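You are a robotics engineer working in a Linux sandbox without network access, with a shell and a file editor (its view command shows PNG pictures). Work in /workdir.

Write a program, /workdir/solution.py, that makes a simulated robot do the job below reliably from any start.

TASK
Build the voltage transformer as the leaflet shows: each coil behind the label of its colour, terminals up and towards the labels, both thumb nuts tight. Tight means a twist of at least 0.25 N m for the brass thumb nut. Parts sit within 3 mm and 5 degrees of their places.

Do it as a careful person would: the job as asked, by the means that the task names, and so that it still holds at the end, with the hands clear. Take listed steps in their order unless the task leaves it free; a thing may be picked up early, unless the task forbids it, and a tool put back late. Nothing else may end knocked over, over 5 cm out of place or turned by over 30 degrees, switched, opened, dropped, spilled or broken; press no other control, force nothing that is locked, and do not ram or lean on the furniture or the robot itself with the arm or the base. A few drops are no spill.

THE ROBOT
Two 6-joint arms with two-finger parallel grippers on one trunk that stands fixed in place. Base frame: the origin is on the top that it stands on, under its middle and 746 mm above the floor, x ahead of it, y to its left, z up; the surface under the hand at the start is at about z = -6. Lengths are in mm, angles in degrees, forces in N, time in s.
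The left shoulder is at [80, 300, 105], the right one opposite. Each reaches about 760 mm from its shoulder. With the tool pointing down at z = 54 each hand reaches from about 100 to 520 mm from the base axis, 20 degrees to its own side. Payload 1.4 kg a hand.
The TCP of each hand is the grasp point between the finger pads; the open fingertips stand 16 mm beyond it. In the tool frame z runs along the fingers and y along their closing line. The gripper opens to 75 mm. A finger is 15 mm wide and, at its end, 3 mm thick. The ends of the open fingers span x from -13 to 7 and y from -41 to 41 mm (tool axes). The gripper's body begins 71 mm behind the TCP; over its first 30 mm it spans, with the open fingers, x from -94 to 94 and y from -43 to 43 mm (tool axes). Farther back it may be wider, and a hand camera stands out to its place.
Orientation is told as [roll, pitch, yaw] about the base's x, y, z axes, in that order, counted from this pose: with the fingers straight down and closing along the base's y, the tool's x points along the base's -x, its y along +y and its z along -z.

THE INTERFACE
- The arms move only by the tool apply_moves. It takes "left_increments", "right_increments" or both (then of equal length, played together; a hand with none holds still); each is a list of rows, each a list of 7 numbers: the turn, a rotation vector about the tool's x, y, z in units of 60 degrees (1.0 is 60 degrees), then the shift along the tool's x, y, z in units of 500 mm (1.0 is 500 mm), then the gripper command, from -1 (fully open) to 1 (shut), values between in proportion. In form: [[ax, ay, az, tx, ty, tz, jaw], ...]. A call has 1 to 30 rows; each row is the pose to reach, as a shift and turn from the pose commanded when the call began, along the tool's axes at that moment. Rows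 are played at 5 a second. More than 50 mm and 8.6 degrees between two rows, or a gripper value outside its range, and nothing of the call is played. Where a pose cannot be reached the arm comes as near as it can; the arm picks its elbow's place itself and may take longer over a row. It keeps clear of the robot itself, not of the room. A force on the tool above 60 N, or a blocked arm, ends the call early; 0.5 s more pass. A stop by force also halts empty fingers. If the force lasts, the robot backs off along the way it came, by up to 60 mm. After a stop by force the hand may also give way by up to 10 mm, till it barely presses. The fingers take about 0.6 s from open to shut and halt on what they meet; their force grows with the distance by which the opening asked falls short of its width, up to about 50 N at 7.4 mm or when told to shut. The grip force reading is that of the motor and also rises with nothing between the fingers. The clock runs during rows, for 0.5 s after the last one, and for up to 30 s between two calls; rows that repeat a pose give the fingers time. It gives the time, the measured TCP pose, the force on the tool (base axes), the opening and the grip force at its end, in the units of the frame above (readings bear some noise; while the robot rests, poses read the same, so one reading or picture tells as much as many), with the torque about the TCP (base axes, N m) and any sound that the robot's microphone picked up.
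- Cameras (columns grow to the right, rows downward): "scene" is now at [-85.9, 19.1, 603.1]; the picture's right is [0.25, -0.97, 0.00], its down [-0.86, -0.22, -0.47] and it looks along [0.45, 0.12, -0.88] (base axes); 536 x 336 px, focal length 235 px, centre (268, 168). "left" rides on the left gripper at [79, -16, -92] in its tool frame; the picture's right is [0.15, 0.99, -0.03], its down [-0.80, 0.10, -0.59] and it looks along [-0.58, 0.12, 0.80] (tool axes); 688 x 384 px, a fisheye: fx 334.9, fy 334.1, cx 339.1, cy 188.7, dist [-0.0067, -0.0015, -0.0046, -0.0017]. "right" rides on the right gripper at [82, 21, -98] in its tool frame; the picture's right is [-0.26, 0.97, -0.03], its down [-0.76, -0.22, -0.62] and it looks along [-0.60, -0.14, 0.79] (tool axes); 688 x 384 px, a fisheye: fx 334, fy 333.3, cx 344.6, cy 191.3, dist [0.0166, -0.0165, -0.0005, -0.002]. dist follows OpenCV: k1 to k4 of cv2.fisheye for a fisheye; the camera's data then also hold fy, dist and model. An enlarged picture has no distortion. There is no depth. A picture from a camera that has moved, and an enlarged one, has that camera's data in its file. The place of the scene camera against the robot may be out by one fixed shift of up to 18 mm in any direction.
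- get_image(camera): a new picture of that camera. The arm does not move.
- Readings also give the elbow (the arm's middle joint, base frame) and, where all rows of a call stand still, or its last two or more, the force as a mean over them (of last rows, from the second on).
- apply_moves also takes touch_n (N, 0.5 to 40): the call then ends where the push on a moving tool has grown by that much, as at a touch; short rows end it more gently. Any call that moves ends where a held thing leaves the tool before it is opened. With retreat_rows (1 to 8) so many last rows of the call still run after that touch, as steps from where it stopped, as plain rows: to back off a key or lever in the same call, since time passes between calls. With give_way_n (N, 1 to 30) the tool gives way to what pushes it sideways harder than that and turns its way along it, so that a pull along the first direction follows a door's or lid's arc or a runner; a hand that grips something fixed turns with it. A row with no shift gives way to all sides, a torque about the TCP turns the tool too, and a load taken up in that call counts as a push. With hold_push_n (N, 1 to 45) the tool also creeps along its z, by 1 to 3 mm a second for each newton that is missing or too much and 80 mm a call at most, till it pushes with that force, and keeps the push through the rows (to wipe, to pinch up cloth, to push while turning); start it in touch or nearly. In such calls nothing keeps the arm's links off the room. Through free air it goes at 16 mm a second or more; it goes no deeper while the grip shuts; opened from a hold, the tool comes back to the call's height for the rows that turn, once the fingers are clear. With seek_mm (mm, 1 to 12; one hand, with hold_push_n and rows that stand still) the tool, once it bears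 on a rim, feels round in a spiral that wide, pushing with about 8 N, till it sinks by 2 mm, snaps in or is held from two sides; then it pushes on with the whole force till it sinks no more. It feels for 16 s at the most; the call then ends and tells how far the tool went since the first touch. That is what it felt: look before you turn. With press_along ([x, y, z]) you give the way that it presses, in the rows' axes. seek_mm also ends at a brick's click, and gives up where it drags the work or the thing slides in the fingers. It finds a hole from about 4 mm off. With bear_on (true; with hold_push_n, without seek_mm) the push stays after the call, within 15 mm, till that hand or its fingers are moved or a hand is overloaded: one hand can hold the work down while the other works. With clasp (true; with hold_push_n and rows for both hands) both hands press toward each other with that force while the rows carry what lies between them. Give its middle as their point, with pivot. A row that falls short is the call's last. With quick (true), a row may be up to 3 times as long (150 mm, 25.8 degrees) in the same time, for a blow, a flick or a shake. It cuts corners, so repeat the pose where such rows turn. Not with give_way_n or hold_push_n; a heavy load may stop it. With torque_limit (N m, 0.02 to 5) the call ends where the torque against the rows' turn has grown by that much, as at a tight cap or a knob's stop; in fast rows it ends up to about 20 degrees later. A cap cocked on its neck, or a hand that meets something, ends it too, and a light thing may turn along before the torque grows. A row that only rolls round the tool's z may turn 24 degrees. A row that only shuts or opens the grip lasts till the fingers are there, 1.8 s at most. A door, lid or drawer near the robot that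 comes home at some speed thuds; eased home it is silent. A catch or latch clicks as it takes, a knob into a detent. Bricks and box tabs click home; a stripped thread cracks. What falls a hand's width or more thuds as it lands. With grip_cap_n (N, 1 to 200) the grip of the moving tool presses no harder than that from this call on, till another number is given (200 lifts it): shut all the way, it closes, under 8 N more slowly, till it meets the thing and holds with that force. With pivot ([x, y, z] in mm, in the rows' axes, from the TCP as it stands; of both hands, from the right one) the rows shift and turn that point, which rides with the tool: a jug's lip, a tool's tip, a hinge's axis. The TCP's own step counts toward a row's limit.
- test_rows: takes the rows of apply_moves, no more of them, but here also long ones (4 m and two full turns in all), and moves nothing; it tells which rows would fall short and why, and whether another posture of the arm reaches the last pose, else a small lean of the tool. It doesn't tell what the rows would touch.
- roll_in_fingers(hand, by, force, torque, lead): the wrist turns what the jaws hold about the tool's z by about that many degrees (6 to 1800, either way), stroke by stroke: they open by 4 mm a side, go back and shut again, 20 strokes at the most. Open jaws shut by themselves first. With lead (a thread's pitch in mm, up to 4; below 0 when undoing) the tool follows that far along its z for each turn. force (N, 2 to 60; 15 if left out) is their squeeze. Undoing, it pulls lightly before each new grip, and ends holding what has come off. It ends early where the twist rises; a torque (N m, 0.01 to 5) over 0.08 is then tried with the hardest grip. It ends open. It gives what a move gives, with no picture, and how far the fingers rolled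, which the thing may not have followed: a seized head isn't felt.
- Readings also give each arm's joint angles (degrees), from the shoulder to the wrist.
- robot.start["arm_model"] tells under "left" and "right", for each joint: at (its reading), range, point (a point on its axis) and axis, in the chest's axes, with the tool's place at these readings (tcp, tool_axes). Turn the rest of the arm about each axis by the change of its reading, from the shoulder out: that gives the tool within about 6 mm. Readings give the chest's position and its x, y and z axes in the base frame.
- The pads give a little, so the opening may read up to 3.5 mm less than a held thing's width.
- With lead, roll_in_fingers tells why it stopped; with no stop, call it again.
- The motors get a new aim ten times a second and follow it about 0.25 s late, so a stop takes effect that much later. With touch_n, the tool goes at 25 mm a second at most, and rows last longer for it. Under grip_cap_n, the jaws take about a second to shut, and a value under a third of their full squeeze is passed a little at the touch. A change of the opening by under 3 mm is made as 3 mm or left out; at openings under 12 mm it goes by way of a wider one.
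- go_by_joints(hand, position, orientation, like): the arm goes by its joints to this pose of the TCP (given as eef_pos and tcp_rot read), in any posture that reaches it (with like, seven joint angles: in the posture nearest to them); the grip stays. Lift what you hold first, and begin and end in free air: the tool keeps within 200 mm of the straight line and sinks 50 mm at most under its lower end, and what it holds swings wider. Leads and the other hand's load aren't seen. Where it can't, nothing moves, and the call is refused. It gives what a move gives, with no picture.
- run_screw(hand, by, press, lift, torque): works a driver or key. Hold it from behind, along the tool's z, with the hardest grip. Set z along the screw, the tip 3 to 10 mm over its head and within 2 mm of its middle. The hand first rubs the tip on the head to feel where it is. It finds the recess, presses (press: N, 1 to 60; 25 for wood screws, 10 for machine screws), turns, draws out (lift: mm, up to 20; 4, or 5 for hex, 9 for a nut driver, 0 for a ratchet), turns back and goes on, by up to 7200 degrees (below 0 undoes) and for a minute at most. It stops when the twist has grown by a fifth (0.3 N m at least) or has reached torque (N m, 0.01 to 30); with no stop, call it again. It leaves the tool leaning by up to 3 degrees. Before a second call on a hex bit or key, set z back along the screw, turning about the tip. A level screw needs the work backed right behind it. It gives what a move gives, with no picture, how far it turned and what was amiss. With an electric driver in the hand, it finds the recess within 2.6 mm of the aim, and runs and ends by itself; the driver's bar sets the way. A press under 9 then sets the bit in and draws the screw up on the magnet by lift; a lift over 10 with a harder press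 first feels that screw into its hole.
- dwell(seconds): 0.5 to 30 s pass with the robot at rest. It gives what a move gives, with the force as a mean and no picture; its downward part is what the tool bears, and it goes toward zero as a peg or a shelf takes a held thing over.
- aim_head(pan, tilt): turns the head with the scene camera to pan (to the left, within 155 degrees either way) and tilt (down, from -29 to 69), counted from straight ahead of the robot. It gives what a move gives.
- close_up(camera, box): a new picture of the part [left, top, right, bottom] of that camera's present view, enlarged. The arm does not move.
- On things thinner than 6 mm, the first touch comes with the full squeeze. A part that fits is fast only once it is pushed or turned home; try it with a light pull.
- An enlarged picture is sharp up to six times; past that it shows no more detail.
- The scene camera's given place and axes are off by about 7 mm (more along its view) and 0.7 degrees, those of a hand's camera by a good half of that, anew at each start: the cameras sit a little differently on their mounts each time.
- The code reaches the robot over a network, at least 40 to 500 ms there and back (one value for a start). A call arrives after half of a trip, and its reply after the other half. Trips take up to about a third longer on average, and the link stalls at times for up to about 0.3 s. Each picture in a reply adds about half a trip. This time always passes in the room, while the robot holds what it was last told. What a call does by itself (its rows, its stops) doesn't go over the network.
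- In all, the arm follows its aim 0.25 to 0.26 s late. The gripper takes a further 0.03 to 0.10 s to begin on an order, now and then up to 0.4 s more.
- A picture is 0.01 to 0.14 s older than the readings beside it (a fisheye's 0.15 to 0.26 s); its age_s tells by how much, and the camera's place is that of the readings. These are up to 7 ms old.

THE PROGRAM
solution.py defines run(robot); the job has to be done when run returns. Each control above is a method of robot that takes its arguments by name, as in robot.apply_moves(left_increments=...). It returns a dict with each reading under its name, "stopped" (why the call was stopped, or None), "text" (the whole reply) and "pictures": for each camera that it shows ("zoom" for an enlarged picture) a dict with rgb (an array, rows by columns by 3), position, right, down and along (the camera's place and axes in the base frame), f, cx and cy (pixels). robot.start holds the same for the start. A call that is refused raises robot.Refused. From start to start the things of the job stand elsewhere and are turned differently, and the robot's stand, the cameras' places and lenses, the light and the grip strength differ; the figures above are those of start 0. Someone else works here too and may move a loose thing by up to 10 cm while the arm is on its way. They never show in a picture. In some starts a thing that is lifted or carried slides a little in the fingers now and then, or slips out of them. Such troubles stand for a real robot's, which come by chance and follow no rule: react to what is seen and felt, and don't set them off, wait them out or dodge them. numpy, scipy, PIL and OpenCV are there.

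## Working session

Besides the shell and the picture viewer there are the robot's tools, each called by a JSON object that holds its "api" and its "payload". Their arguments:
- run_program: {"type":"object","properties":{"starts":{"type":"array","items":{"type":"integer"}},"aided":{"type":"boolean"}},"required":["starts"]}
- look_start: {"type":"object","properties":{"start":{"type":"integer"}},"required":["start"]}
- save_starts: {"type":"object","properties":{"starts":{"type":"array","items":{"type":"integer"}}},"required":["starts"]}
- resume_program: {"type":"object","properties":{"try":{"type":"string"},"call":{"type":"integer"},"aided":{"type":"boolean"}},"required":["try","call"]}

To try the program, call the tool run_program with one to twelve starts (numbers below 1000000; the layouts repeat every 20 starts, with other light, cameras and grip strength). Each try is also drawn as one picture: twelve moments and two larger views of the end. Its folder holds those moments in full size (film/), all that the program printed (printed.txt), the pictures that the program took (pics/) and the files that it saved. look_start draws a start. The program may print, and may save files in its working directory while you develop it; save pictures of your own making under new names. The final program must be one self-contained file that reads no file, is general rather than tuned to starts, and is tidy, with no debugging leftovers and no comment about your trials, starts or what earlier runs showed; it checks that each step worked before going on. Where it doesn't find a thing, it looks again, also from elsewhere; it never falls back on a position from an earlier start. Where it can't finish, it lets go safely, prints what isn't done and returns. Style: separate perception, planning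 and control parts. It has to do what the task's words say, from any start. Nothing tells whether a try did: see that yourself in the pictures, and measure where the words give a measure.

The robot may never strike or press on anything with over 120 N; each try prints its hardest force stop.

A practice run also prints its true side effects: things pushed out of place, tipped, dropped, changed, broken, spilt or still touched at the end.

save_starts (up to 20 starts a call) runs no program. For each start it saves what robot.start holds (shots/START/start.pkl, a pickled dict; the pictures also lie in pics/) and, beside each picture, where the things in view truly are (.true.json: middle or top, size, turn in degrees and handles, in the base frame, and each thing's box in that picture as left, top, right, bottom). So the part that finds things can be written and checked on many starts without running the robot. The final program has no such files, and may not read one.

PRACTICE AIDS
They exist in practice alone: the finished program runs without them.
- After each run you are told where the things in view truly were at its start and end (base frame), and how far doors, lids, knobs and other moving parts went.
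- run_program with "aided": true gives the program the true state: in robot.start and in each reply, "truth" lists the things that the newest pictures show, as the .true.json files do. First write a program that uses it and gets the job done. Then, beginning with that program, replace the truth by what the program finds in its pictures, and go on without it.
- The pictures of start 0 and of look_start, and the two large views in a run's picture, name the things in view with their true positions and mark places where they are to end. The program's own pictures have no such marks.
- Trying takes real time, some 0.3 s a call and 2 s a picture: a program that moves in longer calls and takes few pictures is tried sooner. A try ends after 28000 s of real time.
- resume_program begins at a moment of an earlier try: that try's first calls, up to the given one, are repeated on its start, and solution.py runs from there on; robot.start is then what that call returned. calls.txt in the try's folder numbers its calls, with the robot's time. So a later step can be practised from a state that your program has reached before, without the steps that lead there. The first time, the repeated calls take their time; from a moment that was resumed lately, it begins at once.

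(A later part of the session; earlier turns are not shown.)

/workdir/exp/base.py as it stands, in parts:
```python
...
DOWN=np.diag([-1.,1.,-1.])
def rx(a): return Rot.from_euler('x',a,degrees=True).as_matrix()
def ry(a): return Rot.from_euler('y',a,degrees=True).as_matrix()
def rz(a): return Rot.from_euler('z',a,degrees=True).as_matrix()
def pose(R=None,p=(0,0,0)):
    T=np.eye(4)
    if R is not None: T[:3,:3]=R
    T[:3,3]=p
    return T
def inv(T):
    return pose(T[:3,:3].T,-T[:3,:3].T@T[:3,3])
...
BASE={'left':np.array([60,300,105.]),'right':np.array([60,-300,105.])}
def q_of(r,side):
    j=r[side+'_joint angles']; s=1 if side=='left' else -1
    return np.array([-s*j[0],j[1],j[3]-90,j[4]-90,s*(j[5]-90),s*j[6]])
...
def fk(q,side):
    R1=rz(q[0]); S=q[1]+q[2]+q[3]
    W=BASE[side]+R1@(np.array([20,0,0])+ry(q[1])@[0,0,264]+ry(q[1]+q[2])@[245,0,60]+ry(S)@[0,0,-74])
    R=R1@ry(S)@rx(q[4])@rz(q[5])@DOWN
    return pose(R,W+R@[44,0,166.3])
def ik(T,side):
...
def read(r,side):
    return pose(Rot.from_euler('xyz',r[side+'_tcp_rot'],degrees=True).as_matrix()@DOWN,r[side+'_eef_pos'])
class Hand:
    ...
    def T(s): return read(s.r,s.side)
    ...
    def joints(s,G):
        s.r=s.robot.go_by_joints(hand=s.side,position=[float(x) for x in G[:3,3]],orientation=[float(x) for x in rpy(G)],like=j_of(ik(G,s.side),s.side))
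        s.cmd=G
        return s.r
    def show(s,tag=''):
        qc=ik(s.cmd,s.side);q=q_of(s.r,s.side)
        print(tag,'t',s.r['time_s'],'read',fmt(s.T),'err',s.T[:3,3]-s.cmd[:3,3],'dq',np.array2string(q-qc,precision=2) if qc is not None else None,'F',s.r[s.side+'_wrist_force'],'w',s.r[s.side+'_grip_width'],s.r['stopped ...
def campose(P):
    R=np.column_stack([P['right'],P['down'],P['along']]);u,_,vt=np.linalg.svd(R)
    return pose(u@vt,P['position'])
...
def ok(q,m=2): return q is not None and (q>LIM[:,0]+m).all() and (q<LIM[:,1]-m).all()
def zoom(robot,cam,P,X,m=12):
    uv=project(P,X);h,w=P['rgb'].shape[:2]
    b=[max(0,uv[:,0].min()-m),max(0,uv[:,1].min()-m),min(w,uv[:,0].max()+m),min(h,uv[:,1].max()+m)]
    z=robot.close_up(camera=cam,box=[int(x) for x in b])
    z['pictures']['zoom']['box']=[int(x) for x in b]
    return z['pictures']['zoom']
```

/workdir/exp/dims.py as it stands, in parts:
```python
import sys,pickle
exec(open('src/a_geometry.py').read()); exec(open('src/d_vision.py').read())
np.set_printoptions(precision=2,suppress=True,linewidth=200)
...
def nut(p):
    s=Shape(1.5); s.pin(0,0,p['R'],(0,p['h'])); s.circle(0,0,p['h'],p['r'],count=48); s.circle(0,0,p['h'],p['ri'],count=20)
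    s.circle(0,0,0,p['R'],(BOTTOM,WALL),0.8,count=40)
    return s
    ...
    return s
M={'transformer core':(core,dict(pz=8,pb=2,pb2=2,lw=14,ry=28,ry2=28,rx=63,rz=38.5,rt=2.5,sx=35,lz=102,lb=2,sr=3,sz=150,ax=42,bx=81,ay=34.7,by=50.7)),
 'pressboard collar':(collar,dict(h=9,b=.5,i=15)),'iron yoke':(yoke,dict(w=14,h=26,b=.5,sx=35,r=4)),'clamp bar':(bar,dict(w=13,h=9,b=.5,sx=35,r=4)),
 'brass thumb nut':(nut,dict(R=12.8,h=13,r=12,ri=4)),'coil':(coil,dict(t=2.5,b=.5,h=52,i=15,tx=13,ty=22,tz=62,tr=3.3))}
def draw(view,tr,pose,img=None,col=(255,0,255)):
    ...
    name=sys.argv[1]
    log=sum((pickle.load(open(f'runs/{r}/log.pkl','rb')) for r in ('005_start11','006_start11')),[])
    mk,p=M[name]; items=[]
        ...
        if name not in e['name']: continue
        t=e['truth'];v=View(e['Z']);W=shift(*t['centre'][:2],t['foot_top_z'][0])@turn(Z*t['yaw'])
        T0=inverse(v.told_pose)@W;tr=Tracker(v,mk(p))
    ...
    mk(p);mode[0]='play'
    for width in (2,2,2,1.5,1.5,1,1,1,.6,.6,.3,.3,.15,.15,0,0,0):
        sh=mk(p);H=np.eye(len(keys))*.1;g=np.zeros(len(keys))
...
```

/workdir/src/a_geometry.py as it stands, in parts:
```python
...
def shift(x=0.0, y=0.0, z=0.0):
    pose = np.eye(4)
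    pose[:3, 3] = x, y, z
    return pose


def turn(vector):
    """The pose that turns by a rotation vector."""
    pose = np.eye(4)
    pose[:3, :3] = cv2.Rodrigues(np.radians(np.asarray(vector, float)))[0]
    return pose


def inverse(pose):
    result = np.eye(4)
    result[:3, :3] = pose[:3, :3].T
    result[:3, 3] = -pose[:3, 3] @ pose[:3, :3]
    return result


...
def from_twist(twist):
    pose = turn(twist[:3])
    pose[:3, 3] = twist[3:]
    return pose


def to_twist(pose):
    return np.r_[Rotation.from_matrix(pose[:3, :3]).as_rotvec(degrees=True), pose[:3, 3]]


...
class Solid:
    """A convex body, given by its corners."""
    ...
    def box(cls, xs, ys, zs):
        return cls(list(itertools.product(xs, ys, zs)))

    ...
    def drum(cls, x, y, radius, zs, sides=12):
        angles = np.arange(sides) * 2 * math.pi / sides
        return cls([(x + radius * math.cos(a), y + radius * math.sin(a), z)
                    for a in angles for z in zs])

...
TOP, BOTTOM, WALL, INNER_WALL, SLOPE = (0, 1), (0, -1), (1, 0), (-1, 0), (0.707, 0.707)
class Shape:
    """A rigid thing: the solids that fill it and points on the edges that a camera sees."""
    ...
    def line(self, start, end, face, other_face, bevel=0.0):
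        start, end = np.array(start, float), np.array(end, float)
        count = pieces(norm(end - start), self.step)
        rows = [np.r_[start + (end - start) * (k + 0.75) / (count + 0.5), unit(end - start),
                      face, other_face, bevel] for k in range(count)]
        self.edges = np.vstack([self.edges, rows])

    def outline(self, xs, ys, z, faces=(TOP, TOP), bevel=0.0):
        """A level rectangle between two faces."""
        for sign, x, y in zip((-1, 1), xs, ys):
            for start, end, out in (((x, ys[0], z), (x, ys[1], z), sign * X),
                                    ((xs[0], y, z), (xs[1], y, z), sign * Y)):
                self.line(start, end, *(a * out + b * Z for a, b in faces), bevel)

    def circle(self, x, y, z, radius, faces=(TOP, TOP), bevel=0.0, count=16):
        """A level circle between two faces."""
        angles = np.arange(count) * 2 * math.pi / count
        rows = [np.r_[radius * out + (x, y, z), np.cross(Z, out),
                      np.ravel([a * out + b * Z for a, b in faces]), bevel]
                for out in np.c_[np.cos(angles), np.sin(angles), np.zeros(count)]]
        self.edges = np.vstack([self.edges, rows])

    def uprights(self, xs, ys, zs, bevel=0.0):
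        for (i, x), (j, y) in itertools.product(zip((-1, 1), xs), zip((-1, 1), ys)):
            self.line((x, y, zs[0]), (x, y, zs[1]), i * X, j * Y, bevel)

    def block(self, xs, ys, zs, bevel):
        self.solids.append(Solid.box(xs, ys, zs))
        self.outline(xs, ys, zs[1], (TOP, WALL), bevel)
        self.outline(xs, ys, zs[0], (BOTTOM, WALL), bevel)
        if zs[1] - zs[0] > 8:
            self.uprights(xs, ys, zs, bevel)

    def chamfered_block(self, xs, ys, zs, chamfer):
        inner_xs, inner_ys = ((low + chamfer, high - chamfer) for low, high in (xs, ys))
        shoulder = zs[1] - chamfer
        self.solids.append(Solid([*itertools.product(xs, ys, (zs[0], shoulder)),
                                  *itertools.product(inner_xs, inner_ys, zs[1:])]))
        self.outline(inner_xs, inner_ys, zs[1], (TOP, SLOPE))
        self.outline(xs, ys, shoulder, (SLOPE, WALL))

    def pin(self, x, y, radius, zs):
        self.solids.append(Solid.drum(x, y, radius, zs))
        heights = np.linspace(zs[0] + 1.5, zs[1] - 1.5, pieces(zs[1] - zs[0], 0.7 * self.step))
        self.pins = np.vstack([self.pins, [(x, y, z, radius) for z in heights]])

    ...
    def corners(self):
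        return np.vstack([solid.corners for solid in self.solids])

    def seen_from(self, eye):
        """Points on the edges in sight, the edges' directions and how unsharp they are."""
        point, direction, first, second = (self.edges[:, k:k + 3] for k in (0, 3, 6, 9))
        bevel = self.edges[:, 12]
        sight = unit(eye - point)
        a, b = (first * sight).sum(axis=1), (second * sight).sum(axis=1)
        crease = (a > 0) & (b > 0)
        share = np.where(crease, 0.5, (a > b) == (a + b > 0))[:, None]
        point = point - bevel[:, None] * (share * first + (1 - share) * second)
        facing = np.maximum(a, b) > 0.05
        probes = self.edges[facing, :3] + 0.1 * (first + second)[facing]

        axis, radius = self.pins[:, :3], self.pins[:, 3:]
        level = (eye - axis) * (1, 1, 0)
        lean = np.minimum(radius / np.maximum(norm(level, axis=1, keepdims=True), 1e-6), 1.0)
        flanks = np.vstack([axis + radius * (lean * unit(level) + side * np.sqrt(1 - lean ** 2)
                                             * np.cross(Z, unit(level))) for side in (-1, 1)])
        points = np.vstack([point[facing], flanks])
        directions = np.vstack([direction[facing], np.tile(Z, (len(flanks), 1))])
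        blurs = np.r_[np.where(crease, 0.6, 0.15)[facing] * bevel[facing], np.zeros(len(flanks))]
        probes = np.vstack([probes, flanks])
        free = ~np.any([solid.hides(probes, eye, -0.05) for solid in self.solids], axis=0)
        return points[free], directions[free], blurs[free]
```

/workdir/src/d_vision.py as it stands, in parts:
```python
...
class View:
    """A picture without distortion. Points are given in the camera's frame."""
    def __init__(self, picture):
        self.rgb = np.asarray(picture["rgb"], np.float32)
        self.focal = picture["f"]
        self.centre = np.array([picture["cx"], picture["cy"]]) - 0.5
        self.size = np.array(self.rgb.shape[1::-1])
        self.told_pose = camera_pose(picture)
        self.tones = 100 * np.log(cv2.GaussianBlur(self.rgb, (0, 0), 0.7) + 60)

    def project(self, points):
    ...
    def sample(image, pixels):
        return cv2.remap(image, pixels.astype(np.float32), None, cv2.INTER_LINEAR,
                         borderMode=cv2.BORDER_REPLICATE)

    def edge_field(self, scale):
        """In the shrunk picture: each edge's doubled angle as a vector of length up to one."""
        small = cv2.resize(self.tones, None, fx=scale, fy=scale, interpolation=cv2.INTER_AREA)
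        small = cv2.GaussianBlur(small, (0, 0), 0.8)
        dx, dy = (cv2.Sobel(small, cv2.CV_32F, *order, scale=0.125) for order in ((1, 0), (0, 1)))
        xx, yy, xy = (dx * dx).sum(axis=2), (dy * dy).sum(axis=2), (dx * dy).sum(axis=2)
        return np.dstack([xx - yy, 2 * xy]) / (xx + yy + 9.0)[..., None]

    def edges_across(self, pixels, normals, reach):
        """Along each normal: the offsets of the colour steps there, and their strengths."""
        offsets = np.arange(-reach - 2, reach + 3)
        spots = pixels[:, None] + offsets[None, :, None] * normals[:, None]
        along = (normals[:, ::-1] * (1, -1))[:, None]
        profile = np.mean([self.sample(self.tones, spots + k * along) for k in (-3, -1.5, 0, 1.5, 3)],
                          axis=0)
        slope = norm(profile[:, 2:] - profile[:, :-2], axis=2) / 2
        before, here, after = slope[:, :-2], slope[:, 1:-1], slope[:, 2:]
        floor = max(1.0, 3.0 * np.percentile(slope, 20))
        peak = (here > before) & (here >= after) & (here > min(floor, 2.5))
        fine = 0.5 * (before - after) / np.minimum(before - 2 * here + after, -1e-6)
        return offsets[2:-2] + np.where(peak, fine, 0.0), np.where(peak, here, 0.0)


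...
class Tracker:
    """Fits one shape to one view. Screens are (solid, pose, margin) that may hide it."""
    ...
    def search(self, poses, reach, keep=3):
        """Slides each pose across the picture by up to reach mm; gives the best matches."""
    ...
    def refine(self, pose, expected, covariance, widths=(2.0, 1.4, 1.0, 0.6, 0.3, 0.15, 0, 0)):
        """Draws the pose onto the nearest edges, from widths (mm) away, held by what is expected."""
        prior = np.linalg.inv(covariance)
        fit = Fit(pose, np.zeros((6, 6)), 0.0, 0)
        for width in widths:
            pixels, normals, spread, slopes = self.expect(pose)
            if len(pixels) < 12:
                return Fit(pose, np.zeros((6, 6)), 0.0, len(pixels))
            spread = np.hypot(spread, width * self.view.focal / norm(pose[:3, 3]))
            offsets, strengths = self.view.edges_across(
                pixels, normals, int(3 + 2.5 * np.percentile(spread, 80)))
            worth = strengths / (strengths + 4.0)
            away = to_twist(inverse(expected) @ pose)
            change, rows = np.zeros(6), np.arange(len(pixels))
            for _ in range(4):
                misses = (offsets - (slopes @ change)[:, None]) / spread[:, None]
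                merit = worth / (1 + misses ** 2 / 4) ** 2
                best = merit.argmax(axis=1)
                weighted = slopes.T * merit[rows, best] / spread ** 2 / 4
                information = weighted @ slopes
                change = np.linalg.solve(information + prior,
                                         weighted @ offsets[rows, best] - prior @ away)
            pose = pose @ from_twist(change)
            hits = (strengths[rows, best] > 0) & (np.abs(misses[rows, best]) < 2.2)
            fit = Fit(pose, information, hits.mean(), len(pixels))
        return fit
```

View /tmp/m.png

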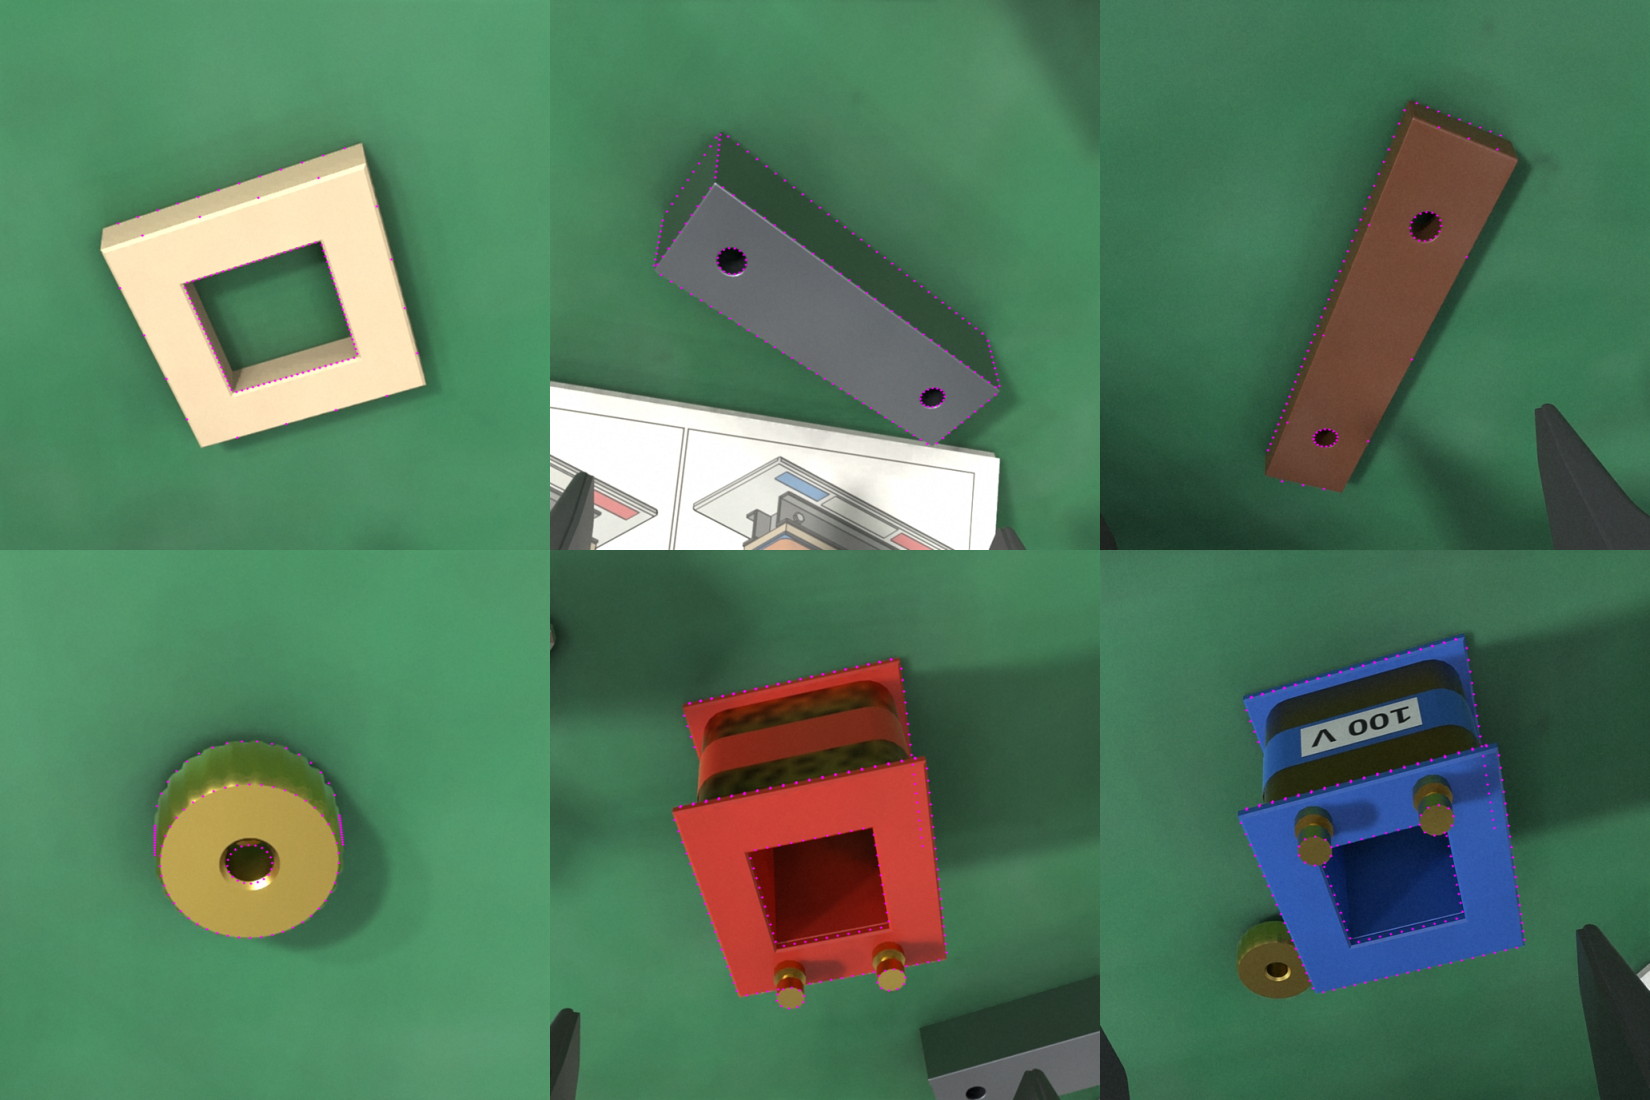

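```bash
cd /workdir; python3 - <<'E'
s=open('src/a_geometry.py').read()
s=s.replace("if zs[1] - zs[0] > 8:","if zs[1] - zs[0] > 5:")
open('src/a_geometry.py','w').write(s)
s=open('src/d_vision.py').read()
s=s.replace("""        self.tones = 100 * np.log(cv2.GaussianBlur(self.rgb, (0, 0), 0.7) + 60)
""","""        self.smooth = cv2.GaussianBlur(self.rgb, (0, 0), 0.7)
""")
s=s.replace("""cv2.resize(self.tones, None, fx=scale, fy=scale, interpolation=cv2.INTER_AREA)
        small = cv2.GaussianBlur(small, (0, 0), 0.8)""","""cv2.resize(self.rgb, None, fx=scale, fy=scale, interpolation=cv2.INTER_AREA)
        small = 100 * np.log(cv2.GaussianBlur(small, (0, 0), 0.8) + 60)""")
s=s.replace("self.sample(self.tones, spots","self.sample(self.smooth, spots")
s=s.replace("""        floor = max(1.0, 3.0 * np.percentile(slope, 20))
        peak = (here > before) & (here >= after) & (here > min(floor, 2.5))
""","""        floor = np.clip(3.5 * np.percentile(slope, 15), 1.2, 3.5)
        peak = (here > before) & (here >= after) & (here > floor)
        peak &= here > 0.3 * cv2.dilate(here, np.ones((1, 7), np.uint8))
""").replace("strengths + 4.0","strengths + 6.0")
open('src/d_vision.py','w').write(s)
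s=open('exp/dims.py').read()
s=s.replace("pz=8,pb=2,pb2=2","pz=10.3,pb=2,pb2=5").replace("ax=42,bx=81,ay=34.7,by=50.7","ax=38,bx=82,ay=33,by=49")
s=s.replace("R=12.8,h=13,r=12,ri=4","R=12.8,h=10,r=12,ri=4,ri2=3,d=1").replace("    s.circle(0,0,0,p['R']","    s.circle(0,0,0,p['R']").replace("h=52,i=15,tx=13,ty=22,tz=62,tr=3.3","h=51,i=14.6,tx=13,ty=22,tz=62,tr=3.5").replace("i=15","i=14.6").replace("r=4)","r=3.6)")
s=s.replace("for width in (2,2,2,1.5,1.5,1,1,1,.6,.6,.3,.3,.15,.15,0,0,0)","for width in (.3,.3,.3,.15,.15,.15,0,0,0,0,0,0)")
open('exp/dims.py','w').write(s)
E
python3 exp/dims.py 'transformer core' sz | head -1;  python3 exp/dims.py 'pressboard collar' | cut -c1-220;python3 exp/dims.py 'iron yoke' | cut -c1-220;python3 exp/dims.py 'clamp bar' | cut -c1-220;python3 exp/dims.py 'brass thumb nut' | cut -c1-220;python3 exp/dims.py 'coil' tz | cut -c1-220; python3 - <<'E'
from PIL import Image
W=Image.new('RGB',(1500,500))
for k,(f,b) in enumerate((('runs/006_start11/pics/042_zoom.png',(250,20,400,170)),('runs/005_start11/pics/087_zoom.png',(160,160,360,360)),('runs/006_start11/pics/042_zoom.png',(290,440,490,640)))):
    W.paste(Image.open(f).crop(b).resize((500,500),Image.BICUBIC),(k*500,0))
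W.save('/tmp/m.png')
E
```

```text
{'pz': (10.28, 0.04), 'pb': (2.06, 0.01), 'pb2': (5.79, 0.09), 'lw': (14.01, 0.01), 'ry': (28.08, 0.01), 'ry2': (27.0, 0.02), 'rx': (63.12, 0.03), 'rz': (38.81, 0.04), 'rt': (2.34, 0.02), 'sx': (34.93, 0.01), 'lz': (101.99, 0.03), 'lb': (1.8, 0.01), 'sr': (2.86, 0.01), 'ax': (37.99, 0.06), 'bx': (81.82, 0.03), 'ay': (33.04, 0.02), 'by': (48.92, 0.02)}
{'h': (7.73, 0.04), 'b': (-0.07, 0.05), 'i': (14.63, 0.03)}
scene 0.93 192 [  0.43   0.46   0.11   6.37  -7.44 -11.13] [0.24 0.16 0.15 1.04 0.19 0.97]
scene 0.98 192 [ 0.44  0.15 -0.19  8.04 -8.23 -9.27] [0.41 0.38 0.13 0.35 0.26 0.97]
left 1.0 166 [ -1.11   0.23   2.13  -0.04  -1.46 -12.93] [0.2  0.13 0.09 0.13 0.05 0.19]
left 0.91 166 [  0.52   0.15   2.4    0.03   3.06 -13.31] [0.15 0.23 0.1  0.06 0.14 0.22]
left 0.98 192 [ -1.51  -0.52   1.52   1.89  -2.52 -12.91] [0.17 0.13 0.07 0.11 0.05 0.17]
{'w': (14.0, 0.02), 'h': (25.78, 0.09), 'b': (0.13, 0.07), 'sx': (35.02, 0.03), 'r': (3.57, 0.01)}
scene 0.98 188 [  0.4    0.48   0.14   5.34  -8.87 -11.1 ] [0.25 0.23 0.16 0.8  0.75 1.17]
left 0.95 188 [ -1.71  -0.23   2.13  -2.14  -1.42 -12.35] [0.15 0.17 0.09 0.14 0.12 0.22]
left 0.99 169 [  0.05   0.36   2.83  -0.85   5.19 -10.36] [0.15 0.28 0.17 0.11 0.13 0.21]
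left 0.98 146 [ -2.04  -1.36   0.97   1.08  -5.09 -14.5 ] [0.31 0.13 0.06 0.2  0.14 0.25]
{'w': (12.98, 0.03), 'h': (8.77, 0.06), 'b': (0.23, 0.07), 'sx': (35.02, 0.03), 'r': (3.63, 0.01)}
scene 0.29 182 [  7.64  -7.88   4.79  92.61  78.37 -51.96] [1.09 1.49 0.18 7.4  0.88 9.02]
right 0.99 182 [-0.25 -1.08 -0.25  0.53 -2.81  1.05] [0.4  0.17 0.07 0.16 0.11 0.28]
right 1.0 182 [-0.89 -1.04 -0.06  0.42 -3.37  2.  ] [0.42 0.18 0.07 0.18 0.1  0.3 ]
right 1.0 170 [ 0.73 -0.89 -0.24  1.68  0.51  1.99] [0.27 0.35 0.24 0.05 0.12 0.16]
{'R': (12.82, 0.21), 'h': (9.87, 0.15), 'r': (12.08, 0.19), 'ri': (4.12, 0.07), 'ri2': (3.0, 3.16), 'd': (1.0, 3.16)}
scene 0.84 107 [ 0.36 -0.51  0.3  15.3  -6.43  5.62] [0.7  0.71 0.1  1.4  1.34 2.38]
scene 0.89 107 [ 0.96 -0.15  0.09 14.77 -0.89 -1.48] [0.74 0.63 0.1  2.26 0.14 2.64]
left 0.95 105 [-1.8   1.11  1.26 -2.14 -5.55 -7.47] [0.38 0.37 0.1  0.29 0.11 0.39]
left 0.94 106 [ 0.23  1.57  1.85 -3.35 -0.18 -7.77] [0.42 0.39 0.1  0.26 0.23 0.44]
left 0.96 106 [-2.04  0.38  0.39 -1.48 -6.63 -7.33] [0.4  0.4  0.1  0.18 0.28 0.42]
right 0.98 105 [-1.01 -0.46 -0.71 -1.73 -5.87  5.49] [0.38 0.38 0.1  0.29 0.15 0.38]
right 0.96 106 [-1.16 -0.   -0.16 -2.25 -5.09  6.4 ] [0.4  0.39 0.1  0.31 0.15 0.41]
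right 0.98 106 [ 0.31 -0.5  -0.61 -0.8  -2.57  5.47] [0.37 0.37 0.1  0.07 0.3  0.37]
{'t': (1.87, 0.03), 'b': (0.08, 0.03), 'h': (51.03, 0.03), 'i': (14.56, 0.02), 'tx': (12.98, 0.02), 'ty': (22.26, 0.03), 'tr': (3.51, 0.01)}
scene 0.73 248 [  0.27   0.59  -0.43   5.82 -11.18 -13.16] [0.15 0.16 0.17 0.5  0.29 0.8 ]
scene 0.8 252 [ 0.4   0.38 -0.03  6.97 -8.74 -6.55] [0.15 0.13 0.16 0.29 0.6  0.82]
left 0.93 202 [ -0.32   1.07   2.7   -2.36   2.59 -10.4 ] [0.06 0.1  0.09 0.08 0.08 0.13]
right 0.81 251 [-1.02 -1.1  -0.47  0.82 -2.96  1.64] [0.06 0.06 0.07 0.07 0.08 0.12]
right 0.83 203 [-0.64 -0.72  0.23  0.17  0.41  2.  ] [0.06 0.09 0.09 0.08 0.1  0.15]
right 0.9 203 [ 0.84 -1.23 -0.51  1.16  2.23  0.16] [0.11 0.05 0.1  0.08 0.09 0.13]
```

View /tmp/m.png

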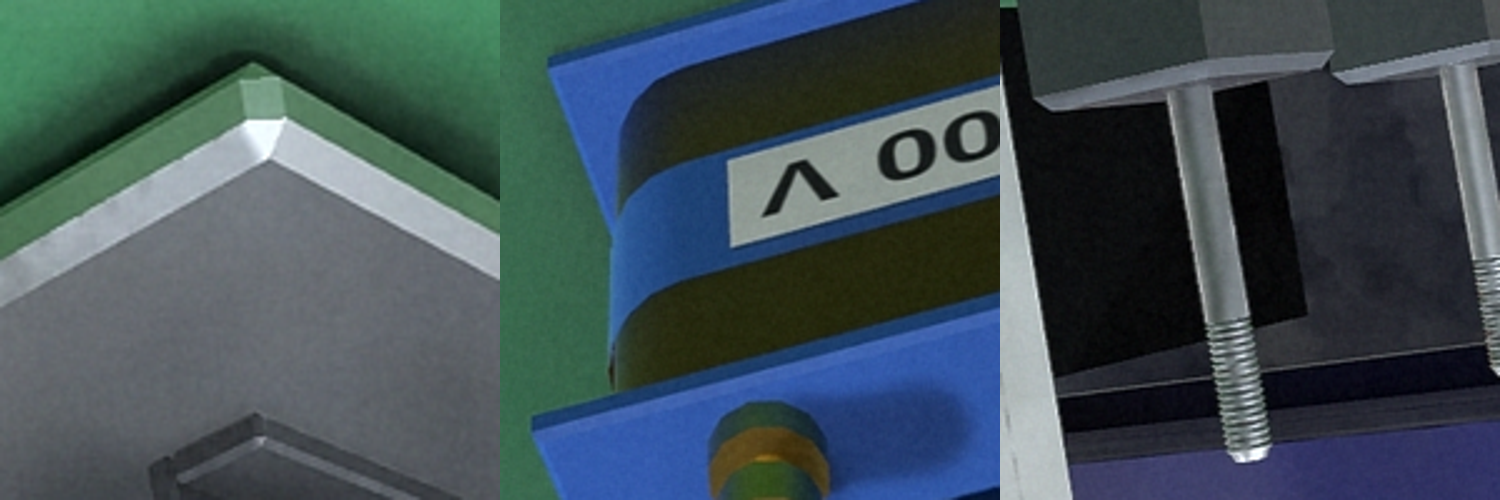

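```bash
cd /workdir; python3 - <<'E'
s=open('src/a_geometry.py').read()
s=s.replace("np.where(crease, 0.5, (a > b)","np.where(crease, 0.5 + 0.3 * np.abs(first[:, 2]), (a > b)")
open('src/a_geometry.py','w').write(s)
E
cat > src/b_parts.py <<'E'

# ======================================================================================
# The things of the job. Each has its origin under its middle, with z up. The core's labels and
# a coil's terminals are on the -y side.
# ======================================================================================

LIMB_X = 35.0
RAIL_TOP, LIMB_TOP, STUD_TOP = 38.9, 102.0, 150.0
COLLAR_HEIGHT, COIL_HEIGHT, YOKE_HEIGHT, BAR_HEIGHT, NUT_HEIGHT = 9.0, 52.0, 26.0, 9.0, 13.0
LABEL_XS, LABEL_YS, LABEL_Z = (38.0, 82.0), (-49.0, -33.0), 10.5
TERMINAL = np.array([13.0, -22.2, 62.2])
THREAD_PITCH = 1.0


def both(half):
    return -half, half


def core_shape():
    shape = Shape(4.0)
    shape.chamfered_block(both(95), both(55), (0, 10.3), 2.05)
    shape.solids.append(Solid.box(both(49), both(14), (10, RAIL_TOP)))
    for side in (-1, 1):
        shape.block(both(63.1), sorted((side * 14, side * 28.1)), (36.4, RAIL_TOP), 0.4)
        shape.block(both(63.1), sorted((side * 14, side * 27.0)), (10.3, 12.7), 0.4)
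        shape.solids.append(Solid.box(both(63), sorted((side * 14, side * 16.5)), (10, RAIL_TOP)))
        xs = (side * LIMB_X - 14, side * LIMB_X + 14)
        shape.chamfered_block(xs, both(14), (RAIL_TOP, LIMB_TOP), 1.8)
        shape.uprights(xs, both(14), (RAIL_TOP, LIMB_TOP - 2))
        shape.pin(side * LIMB_X, 0, 2.88, (LIMB_TOP, STUD_TOP))
        shape.circle(side * LIMB_X, 0, STUD_TOP, 2.88, (TOP, WALL), 0.8, 8)
        shape.outline(sorted(side * x for x in LABEL_XS), LABEL_YS, LABEL_Z)
    return shape


def collar_shape():
    shape = Shape(2.5)
    shape.block(both(27), both(27), (0, COLLAR_HEIGHT), 0.65)
    shape.outline(both(14.6), both(14.6), COLLAR_HEIGHT, (TOP, INNER_WALL), 0.65)
    return shape


def coil_shape():
    shape = Shape(3.0)
    shape.block(both(28), both(28), (0, 3), 0.6)
    shape.block(both(28), both(28), (COIL_HEIGHT - 3, COIL_HEIGHT), 0.6)
    shape.outline(both(14.55), both(14.55), COIL_HEIGHT, (TOP, INNER_WALL), 0.6)
    shape.solids.append(Solid.box(both(26), both(26), (2, COIL_HEIGHT - 2)))
    for x, y, z in (TERMINAL, TERMINAL * (-1, 1, 1)):
        shape.solids.append(Solid.drum(x, y, 3.5, (COIL_HEIGHT, z), 8))
        shape.circle(x, y, z, 3.5, count=10)
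    return shape


def beam_shape(half_length, half_width, height):
    shape = Shape(3.0)
    shape.block(both(half_length), both(half_width), (0, height), 0.35)
    for x in both(LIMB_X):
        shape.circle(x, 0, height, 3.5, (TOP, INNER_WALL), 0.3)
    return shape


def nut_shape():
    shape = Shape(1.8)
    shape.pin(0, 0, 12.8, (3.0, NUT_HEIGHT))
    shape.solids.append(Solid.drum(0, 0, 7, (0, 3), 8))
    shape.circle(0, 0, NUT_HEIGHT, 12.05, count=56)
    shape.circle(0, 0, NUT_HEIGHT, 4.1, count=20)
    shape.circle(0, 0, 3.1, 12.8, (BOTTOM, WALL), 0.8, 32)
    return shape

E
cat > exp/cal.py <<'E'
import sys,pickle
for f in ('a_geometry','b_parts','d_vision'): exec(open(f'src/{f}.py').read())
sys.path.insert(0,'exp'); import base
from scipy.optimize import least_squares
np.set_printoptions(precision=2,suppress=True,linewidth=200)
SH={'transformer core':core_shape(),'pressboard collar':collar_shape(),'red coil':coil_shape(),'blue coil':coil_shape(),'iron yoke':beam_shape(49,14,26),'clamp bar':beam_shape(56,13,9),'brass thumb nut':nut_shape()}
log=sum((pickle.load(open(f'runs/{r}/log.pkl','rb')) for r in sys.argv[1:]),[])
obs=[]
for e in log:
    if e['name'] not in SH or e['side']=='scene': continue
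    t=e['truth'];v=View(e['Z']);W=shift(*t['centre'][:2],t['foot_top_z'][0])@turn(Z*t['yaw'])
    T0=inverse(v.told_pose)@W;tr=Tracker(v,SH[e['name']])
    cov=np.diag([5,5,5,20,20,20.])**2
    c=tr.search([shift(*(T0[:3,3]*k))@T0@turn(Z*a) for a in (-6,-3,0,3,6) for k in(-.04,0,.04)],35,5)
    f=max((tr.refine(x,T0,cov,(3,3,2,2,1.4,1,1,.6,.6,.3,.3,0,0)) for x in c),key=lambda f:f.support)
    if f.support<.75: print('low',e['name'],f.support); continue
    obs.append(dict(side=e['side'],key=(e['name'],tuple(t['centre'])),W=W,f=f,q=base.q_of(e['r'],e['side']),M=inverse(base.read(e['r'],e['side']))@v.told_pose,F=e['r'][e['side']+'_wrist_force']))
keys=sorted({o['key'] for o in obs})
def grav(q):
    a,b,c=np.radians(np.cumsum(q[1:4]));d=np.radians(q[4])
    w=-np.sin(c)*(0.4+0.6*np.cos(d)); f=np.cos(b-0.24)+0.3*w
    return np.array([0,f+1.5*np.sin(a),f,w,-np.sin(d)*np.cos(c),0])
for use in ('cam','cam off','cam off grav','cam off grav base','cam off grav gain','cam off grav gain base'):
    def res(x,raw=False):
        out=[]
        for o in obs:
            p=x[:30] if o['side']=='left' else x[30:60];k=60+3*keys.index(o['key'])
            q=o['q']+p[:6]*('off' in use)+p[12:18]*grav(o['q'])*('grav' in use)+p[24:30]*o['q']/100*('gain' in use)
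            B=shift(*base.BASE[o['side']]);B=B@from_twist(p[18:24]*('base' in use))@inverse(B)
            C=B@base.fk(q,o['side'])@o['M']@from_twist(p[6:12])
            d=to_twist(inverse(o['f'].pose)@inverse(C)@o['W']@from_twist([0,0,x[k],x[k+1],x[k+2],0]))
            if 'nut' in o['key'][0]: d[2]=0
            out.append(d if raw else d/np.sqrt(np.diag(np.linalg.inv(o['f'].information+1e-2*np.eye(6)))+np.array([.1,.1,.1,.4,.4,.4])**2))
        if raw: return np.array(out)
        sg=np.r_[[3]*6,[3]*3,[6]*3,[2]*6,[1]*3,[3]*3,[1]*6]
        return np.r_[np.ravel(out),x[:30]/sg,x[30:60]/sg,x[60:]/.3]
    r=least_squares(res,np.zeros(60+3*len(keys)),max_nfev=6);R=res(r.x,True)
    print(use,len(obs),'cost',round(r.cost),'rms',R.std(0))
    if use in('cam off grav','cam off grav gain base'):
        for p in (r.x[:30],r.x[30:60]): print('   ',*p.reshape(5,6))
E
cat > exp/e4.py <<'E'
def run(robot):
    log=[];rng=np.random.default_rng(1)
    th=robot.start['truth']
    H={s:Hand(robot,s) for s in ('left','right')}
    mount={s:inv(H[s].T)@campose(robot.start['pictures'][s]) for s in H}
    core=th[0]
    for side,sg in (('left',1),('right',-1)):
        h=H[side];home=pose(ry(-25)@DOWN,[330,sg*290,230]);h.line(home);n=0
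        for it in range(3000):
            R=rz(rng.uniform(-180,180))@ry(-rng.uniform(0,50))@rx(rng.uniform(-35,35))@DOWN
            C=pose(R)@mount[side]
            G=pose(R,np.array(core['centre'])-C[:3,:3]@[rng.uniform(-.3,.3),rng.uniform(-.35,-.1),.95]*rng.uniform(280,400)-C[:3,3])
            if not ok(ik(G,side),5) or G[2,3]<185 or G[0,3]>380 or (G@mount[side])[2,3]<195: continue
            try: h.joints(G)
            except robot.Refused as e: continue
            h.line(G,hold=1)
            P=dict(robot.start['pictures'][side]);C=h.T@mount[side];P.update(position=C[:3,3],right=C[:3,0],down=C[:3,1],along=C[:3,2])
            log.append(dict(name=core['name'],truth=core,side=side,r=h.r,cmd=G,Z=zoom(robot,side,P,corners(core),0)));n+=1
            if n>=25: break
        h.joints(home)
    pickle.dump(log,open('log.pkl','wb'))
E
cat exp/base.py exp/e4.py > solution.py; python3 exp/cal.py 005_start11 006_start11
```

```text
cam 28 cost 1912 rms [0.84 0.84 0.13 2.22 1.54 2.23]
cam off 28 cost 322 rms [0.56 0.33 0.13 0.64 0.87 0.9 ]
cam off grav 28 cost 311 rms [0.56 0.36 0.13 0.6  0.88 0.89]
    [-0.74 -0.05 -0.28 -1.01  1.34  0.07] [ -0.44  -0.21   1.82  -0.33   1.65 -13.11] [ 0.   -0.17  0.99 -0.73  0.74 -0.  ] [-0. -0.  0. -0. -0.  0.] [-0.  0.  0.  0. -0.  0.]
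    [ 0.4  -0.15  0.41 -0.21 -1.14 -0.71] [-0.28 -0.71 -0.35  1.27 -1.4   2.33] [-0.   -0.06 -0.14  0.18  0.19 -0.  ] [-0. -0. -0.  0. -0. -0.] [ 0.  0. -0. -0. -0. -0.]
cam off grav base 28 cost 160 rms [0.19 0.15 0.1  0.53 0.77 0.95]
cam off grav gain 28 cost 265 rms [0.56 0.35 0.15 0.55 0.79 0.86]
cam off grav gain base 28 cost 150 rms [0.2  0.14 0.09 0.52 0.73 0.94]
    [-0.55  0.87 -1.05 -1.12  1.6  -0.3 ] [ -0.03  -0.1    0.88   0.43   1.56 -11.73] [ 0.   -0.39  1.57 -0.26  0.22 -0.  ] [-0.26 -1.   -0.06 -1.86 -1.49 -0.35] [ 0.48  0.95 -0.11 -0.06 -0.04 -0.14]
    [ 0.3   0.18 -0.36 -0.29 -1.04 -0.6 ] [ 0.08 -0.7   0.14  0.58  1.85  0.74] [ 0.    0.07  0.83 -0.12 -0.34  0.  ] [ 0.15 -0.93  0.03  0.64  0.46 -3.17] [ 0.13  1.41  0.33  0.1  -0.35 -0.07]
```

{"api": "run_program", "payload": {"starts": [6,31,7], "aided": true}}

```text
start 6: the program ran to its end; ended at 179 s after 159 calls; force stops 0; side effects: none; picture: runs/007_start6/film.png
truly, at the start (base frame, mm): transformer core middle [215.0, 43.0, 70.0], turned 2.0 degrees; pressboard collar middle [170.0, 185.0, 0.0], turned 156.0 degrees; red coil middle [320.0, 159.0, 26.0], turned -118.0 degrees; pressboard collar middle [391.0, 38.0, 0.0], turned -158.0 degrees; blue coil middle [329.0, -185.0, 26.0], turned -91.0 degrees; iron yoke middle [418.0, 290.0, 8.0], turned 67.0 degrees; clamp bar middle [223.0, -265.0, 0.0], turned 122.0 degrees; brass thumb nut middle [222.0, 271.0, 2.0], turned 139.0 degrees; brass thumb nut middle [292.0, -375.0, 2.0], turned -21.0 degrees; transformer leaflet middle [607.0, 103.0, 128.0], turned -90.0 degrees
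truly, at the end (base frame, mm): transformer core middle [215.0, 43.0, 70.0], turned 2.0 degrees; pressboard collar middle [170.0, 185.0, 0.0], turned 156.0 degrees; red coil middle [320.0, 159.0, 26.0], turned -118.0 degrees; pressboard collar middle [391.0, 38.0, 0.0], turned -158.0 degrees; blue coil middle [329.0, -185.0, 26.0], turned -91.0 degrees; iron yoke middle [418.0, 290.0, 8.0], turned 67.0 degrees; clamp bar middle [223.0, -265.0, 0.0], turned 122.0 degrees; brass thumb nut middle [222.0, 271.0, 2.0], turned 139.0 degrees; brass thumb nut middle [292.0, -375.0, 2.0], turned -21.0 degrees; transformer leaflet middle [607.0, 103.0, 128.0], turned -90.0 degrees

start 31: the program ran to its end; ended at 133 s after 156 calls; force stops 0; side effects: none; picture: runs/007_start31/film.png
truly, at the start (base frame, mm): transformer core middle [204.0, 51.0, 65.0], turned 87.0 degrees; pressboard collar middle [454.0, 409.0, -5.0], turned -152.0 degrees; red coil middle [336.0, 148.0, 21.0], turned 51.0 degrees; pressboard collar middle [153.0, -134.0, -5.0], turned -65.0 degrees; blue coil middle [371.0, -184.0, 21.0], turned -138.0 degrees; iron yoke middle [465.0, 133.0, 3.0], turned 60.0 degrees; clamp bar middle [229.0, -395.0, -5.0], turned 147.0 degrees; brass thumb nut middle [303.0, 284.0, -3.0], turned -5.0 degrees; brass thumb nut middle [371.0, -254.0, -3.0], turned -30.0 degrees; transformer leaflet middle [602.0, -15.0, 123.0], turned -94.0 degrees
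truly, at the end (base frame, mm): transformer core middle [204.0, 51.0, 65.0], turned 87.0 degrees; pressboard collar middle [454.0, 409.0, -5.0], turned -152.0 degrees; red coil middle [336.0, 148.0, 21.0], turned 51.0 degrees; pressboard collar middle [153.0, -134.0, -5.0], turned -65.0 degrees; blue coil middle [371.0, -184.0, 21.0], turned -138.0 degrees; iron yoke middle [465.0, 133.0, 3.0], turned 60.0 degrees; clamp bar middle [229.0, -395.0, -5.0], turned 147.0 degrees; brass thumb nut middle [303.0, 284.0, -3.0], turned -5.0 degrees; brass thumb nut middle [371.0, -254.0, -3.0], turned -30.0 degrees; transformer leaflet middle [602.0, -15.0, 123.0], turned -94.0 degrees

start 7: the program ran to its end; ended at 131 s after 128 calls; force stops 0; side effects: none; picture: runs/007_start7/film.png
truly, at the start (base frame, mm): transformer core middle [150.0, 91.0, 71.0], turned 85.0 degrees; pressboard collar middle [342.0, 169.0, 1.0], turned -12.0 degrees; red coil middle [299.0, 268.0, 27.0], turned 174.0 degrees; pressboard collar middle [287.0, -270.0, 1.0], turned -47.0 degrees; blue coil middle [349.0, 60.0, 27.0], turned -75.0 degrees; iron yoke middle [320.0, 360.0, 9.0], turned -4.0 degrees; clamp bar middle [337.0, -90.0, 1.0], turned -82.0 degrees; brass thumb nut middle [277.0, 441.0, 3.0], turned 110.0 degrees; brass thumb nut middle [300.0, -203.0, 3.0], turned -67.0 degrees; transformer leaflet middle [553.0, 135.0, 129.0], turned -91.0 degrees
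truly, at the end (base frame, mm): transformer core middle [150.0, 91.0, 71.0], turned 85.0 degrees; pressboard collar middle [342.0, 169.0, 1.0], turned -12.0 degrees; red coil middle [299.0, 268.0, 27.0], turned 174.0 degrees; pressboard collar middle [287.0, -270.0, 1.0], turned -47.0 degrees; blue coil middle [349.0, 60.0, 27.0], turned -75.0 degrees; iron yoke middle [320.0, 360.0, 9.0], turned -4.0 degrees; clamp bar middle [337.0, -90.0, 1.0], turned -82.0 degrees; brass thumb nut middle [277.0, 441.0, 3.0], turned 110.0 degrees; brass thumb nut middle [300.0, -203.0, 3.0], turned -67.0 degrees; transformer leaflet middle [553.0, 135.0, 129.0], turned -91.0 degrees
```

```bash
cd /workdir; python3 - <<'E'
s=open('exp/cal.py').read()
s=s.replace("F=e['r']","dq=(base.q_of(e['r'],e['side'])-base.ik(e['cmd'],e['side'])) if 'cmd' in e else np.zeros(6),F=e['r']")
s=s.replace("p[24:30]*o['q']/100*('gain' in use)","p[24:30]*(o['q']/100*('gain' in use)+np.tanh(o['dq']/.2)*('lash' in use)+np.tanh(grav(o['q'])/.05)*('sgn' in use))")
s=s.replace("('cam','cam off','cam off grav','cam off grav base','cam off grav gain','cam off grav gain base')","('cam','cam off','cam base','cam off base','cam off grav base','cam off grav gain base','cam off grav lash base','cam off grav sgn base')").replace("('cam off grav','cam off grav gain base')","('cam off grav sgn base',)")
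open('exp/cal.py','w').write(s)
E
for s in 6 31 7; do python3 exp/cal.py 007_start$s; done
```

```text
low transformer core 0.6899563318777293
low transformer core 0.6915351506456241
low transformer core 0.7317744154057771
low transformer core 0.7228915662650602
cam 46 cost 47466 rms [ 1.39  1.34  0.53 11.9   9.79  6.22]
cam off 46 cost 1527 rms [0.38 0.2  0.23 1.35 0.91 1.42]
cam base 46 cost 13370 rms [0.69 0.75 0.32 6.11 3.9  5.37]
cam off base 46 cost 650 rms [0.28 0.13 0.17 1.22 0.73 0.9 ]
cam off grav base 46 cost 476 rms [0.19 0.15 0.12 1.11 0.67 0.77]
cam off grav gain base 46 cost 415 rms [0.16 0.14 0.11 1.06 0.62 0.62]
cam off grav lash base 46 cost 419 rms [0.17 0.14 0.11 1.04 0.68 0.7 ]
cam off grav sgn base 46 cost 294 rms [0.11 0.15 0.13 0.92 0.55 0.37]
    [ 0.66 -0.15  1.29 -2.95 -2.36 -3.69] [-0.08 -0.57  1.24  2.55 -1.05 -1.9 ] [-0.    0.06 -0.31  0.6  -0.12 -0.  ] [-0.08 -0.74  0.07 -9.24  0.56  4.76] [ 0.    0.42  0.14 -0.33  0.2   0.  ]
    [ 0.17  0.41  0.15 -2.81 -1.29  2.3 ] [-0.14  0.02 -0.03 -1.48 -0.51 -2.73] [-0.    0.41  0.53  0.69  0.53  0.  ] [  0.45  -1.33   0.02 -10.45   3.01   4.12] [ 0.    0.34  0.02 -0.31  0.08  0.  ]
cam 50 cost 10185 rms [0.59 0.97 0.57 2.9  2.66 3.32]
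cam off 50 cost 1769 rms [0.28 0.27 0.24 1.22 2.11 1.41]
cam base 50 cost 4004 rms [0.33 0.4  0.24 2.46 2.39 3.23]
cam off base 50 cost 1296 rms [0.25 0.25 0.18 1.   2.05 1.14]
cam off grav base 50 cost 1090 rms [0.23 0.17 0.16 0.91 2.   1.  ]
cam off grav gain base 50 cost 1001 rms [0.23 0.16 0.13 0.89 1.92 0.9 ]
cam off grav lash base 50 cost 740 rms [0.2  0.16 0.18 0.79 1.49 0.85]
cam off grav sgn base 50 cost 992 rms [0.22 0.13 0.16 0.89 1.97 0.87]
    [-0.55  0.    1.45 -1.73  1.53 -2.02] [ 0.26  0.41 -0.76  3.31 -1.92  8.35] [-0.    0.42 -0.03  0.81  0.76  0.  ] [-0.36 -1.34 -0.06 -1.99 -1.88  4.35] [ 0.    0.38  0.16 -0.32  0.03 -0.  ]
    [ 0.06 -0.15  0.01  1.36 -1.   -2.03] [-0.41  0.94 -0.84 -3.06  0.12  6.06] [-0.   -0.06  0.55 -0.19 -0.43 -0.  ] [-0.31 -0.6   0.01 -1.19 -0.52  0.34] [ 0.   -0.    0.   -1.5   0.14 -0.  ]
low transformer core 0.7126099706744868
low transformer core 0.7481259370314842
low transformer core 0.7238372093023255
low transformer core 0.6490727532097005
low transformer core 0.7423398328690808
low transformer core 0.7377326565143824
low transformer core 0.35669781931464173
low transformer core 0.32436708860759494
cam 33 cost 29341 rms [ 1.95  0.82  0.69  3.53 10.24  4.78]
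cam off 33 cost 756 rms [0.18 0.31 0.2  1.07 1.3  1.18]
cam base 33 cost 10750 rms [0.88 0.5  0.25 3.23 7.63 4.52]
cam off base 33 cost 503 rms [0.15 0.28 0.16 0.83 1.21 0.93]
cam off grav base 33 cost 296 rms [0.15 0.12 0.13 0.5  1.16 0.62]
cam off grav gain base 33 cost 275 rms [0.15 0.11 0.12 0.5  1.12 0.54]
cam off grav lash base 33 cost 223 rms [0.12 0.11 0.12 0.48 0.99 0.5 ]
cam off grav sgn base 33 cost 248 rms [0.15 0.09 0.13 0.47 1.06 0.48]
    [ 1.08 -0.54  0.65  1.96 -1.33 -0.87] [ 0.12  0.08 -0.07  1.   -0.14 -2.1 ] [ 0.    2.07  0.62  0.82 -0.31  0.  ] [ 0.31 -0.86  0.12  9.   -1.96  0.67] [ 0.    0.11  0.07  0.22  0.33 -0.  ]
    [ 0.67 -0.41  0.45 -4.79 -0.26  2.1 ] [ 0.1   0.37 -0.32 -2.29  2.46 -1.3 ] [-0.    0.35  1.01  0.25  0.47 -0.  ] [  0.49  -1.11   0.07 -10.55  -0.15   5.35] [-0.    0.48  0.05 -0.54  0.03  0.  ]
```

```bash
cd /workdir; cat > exp/e5.py <<'E'
def run(robot):
    out=dict(start=robot.start,tiles={},fingers={})
    h,w=robot.start['pictures']['scene']['rgb'].shape[:2]
    for n in (2,4):
        out['tiles'][n]=[robot.close_up(camera='scene',box=[i*w//n,j*h//n,(i+1)*w//n,(j+1)*h//n])['pictures']['zoom'] for j in range(n) for i in range(n)]
    for s in ('left','right'):
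        T=read(robot.start,s)
        out['fingers'][s]=zoom(robot,s,robot.start['pictures'][s],[(T@[0,y,z,1])[:3] for y in(-50,50) for z in (25,-30)],0)
    pickle.dump(out,open('log.pkl','wb'))
E
cat exp/base.py exp/e5.py > solution.py
```

```text
(no output)
```

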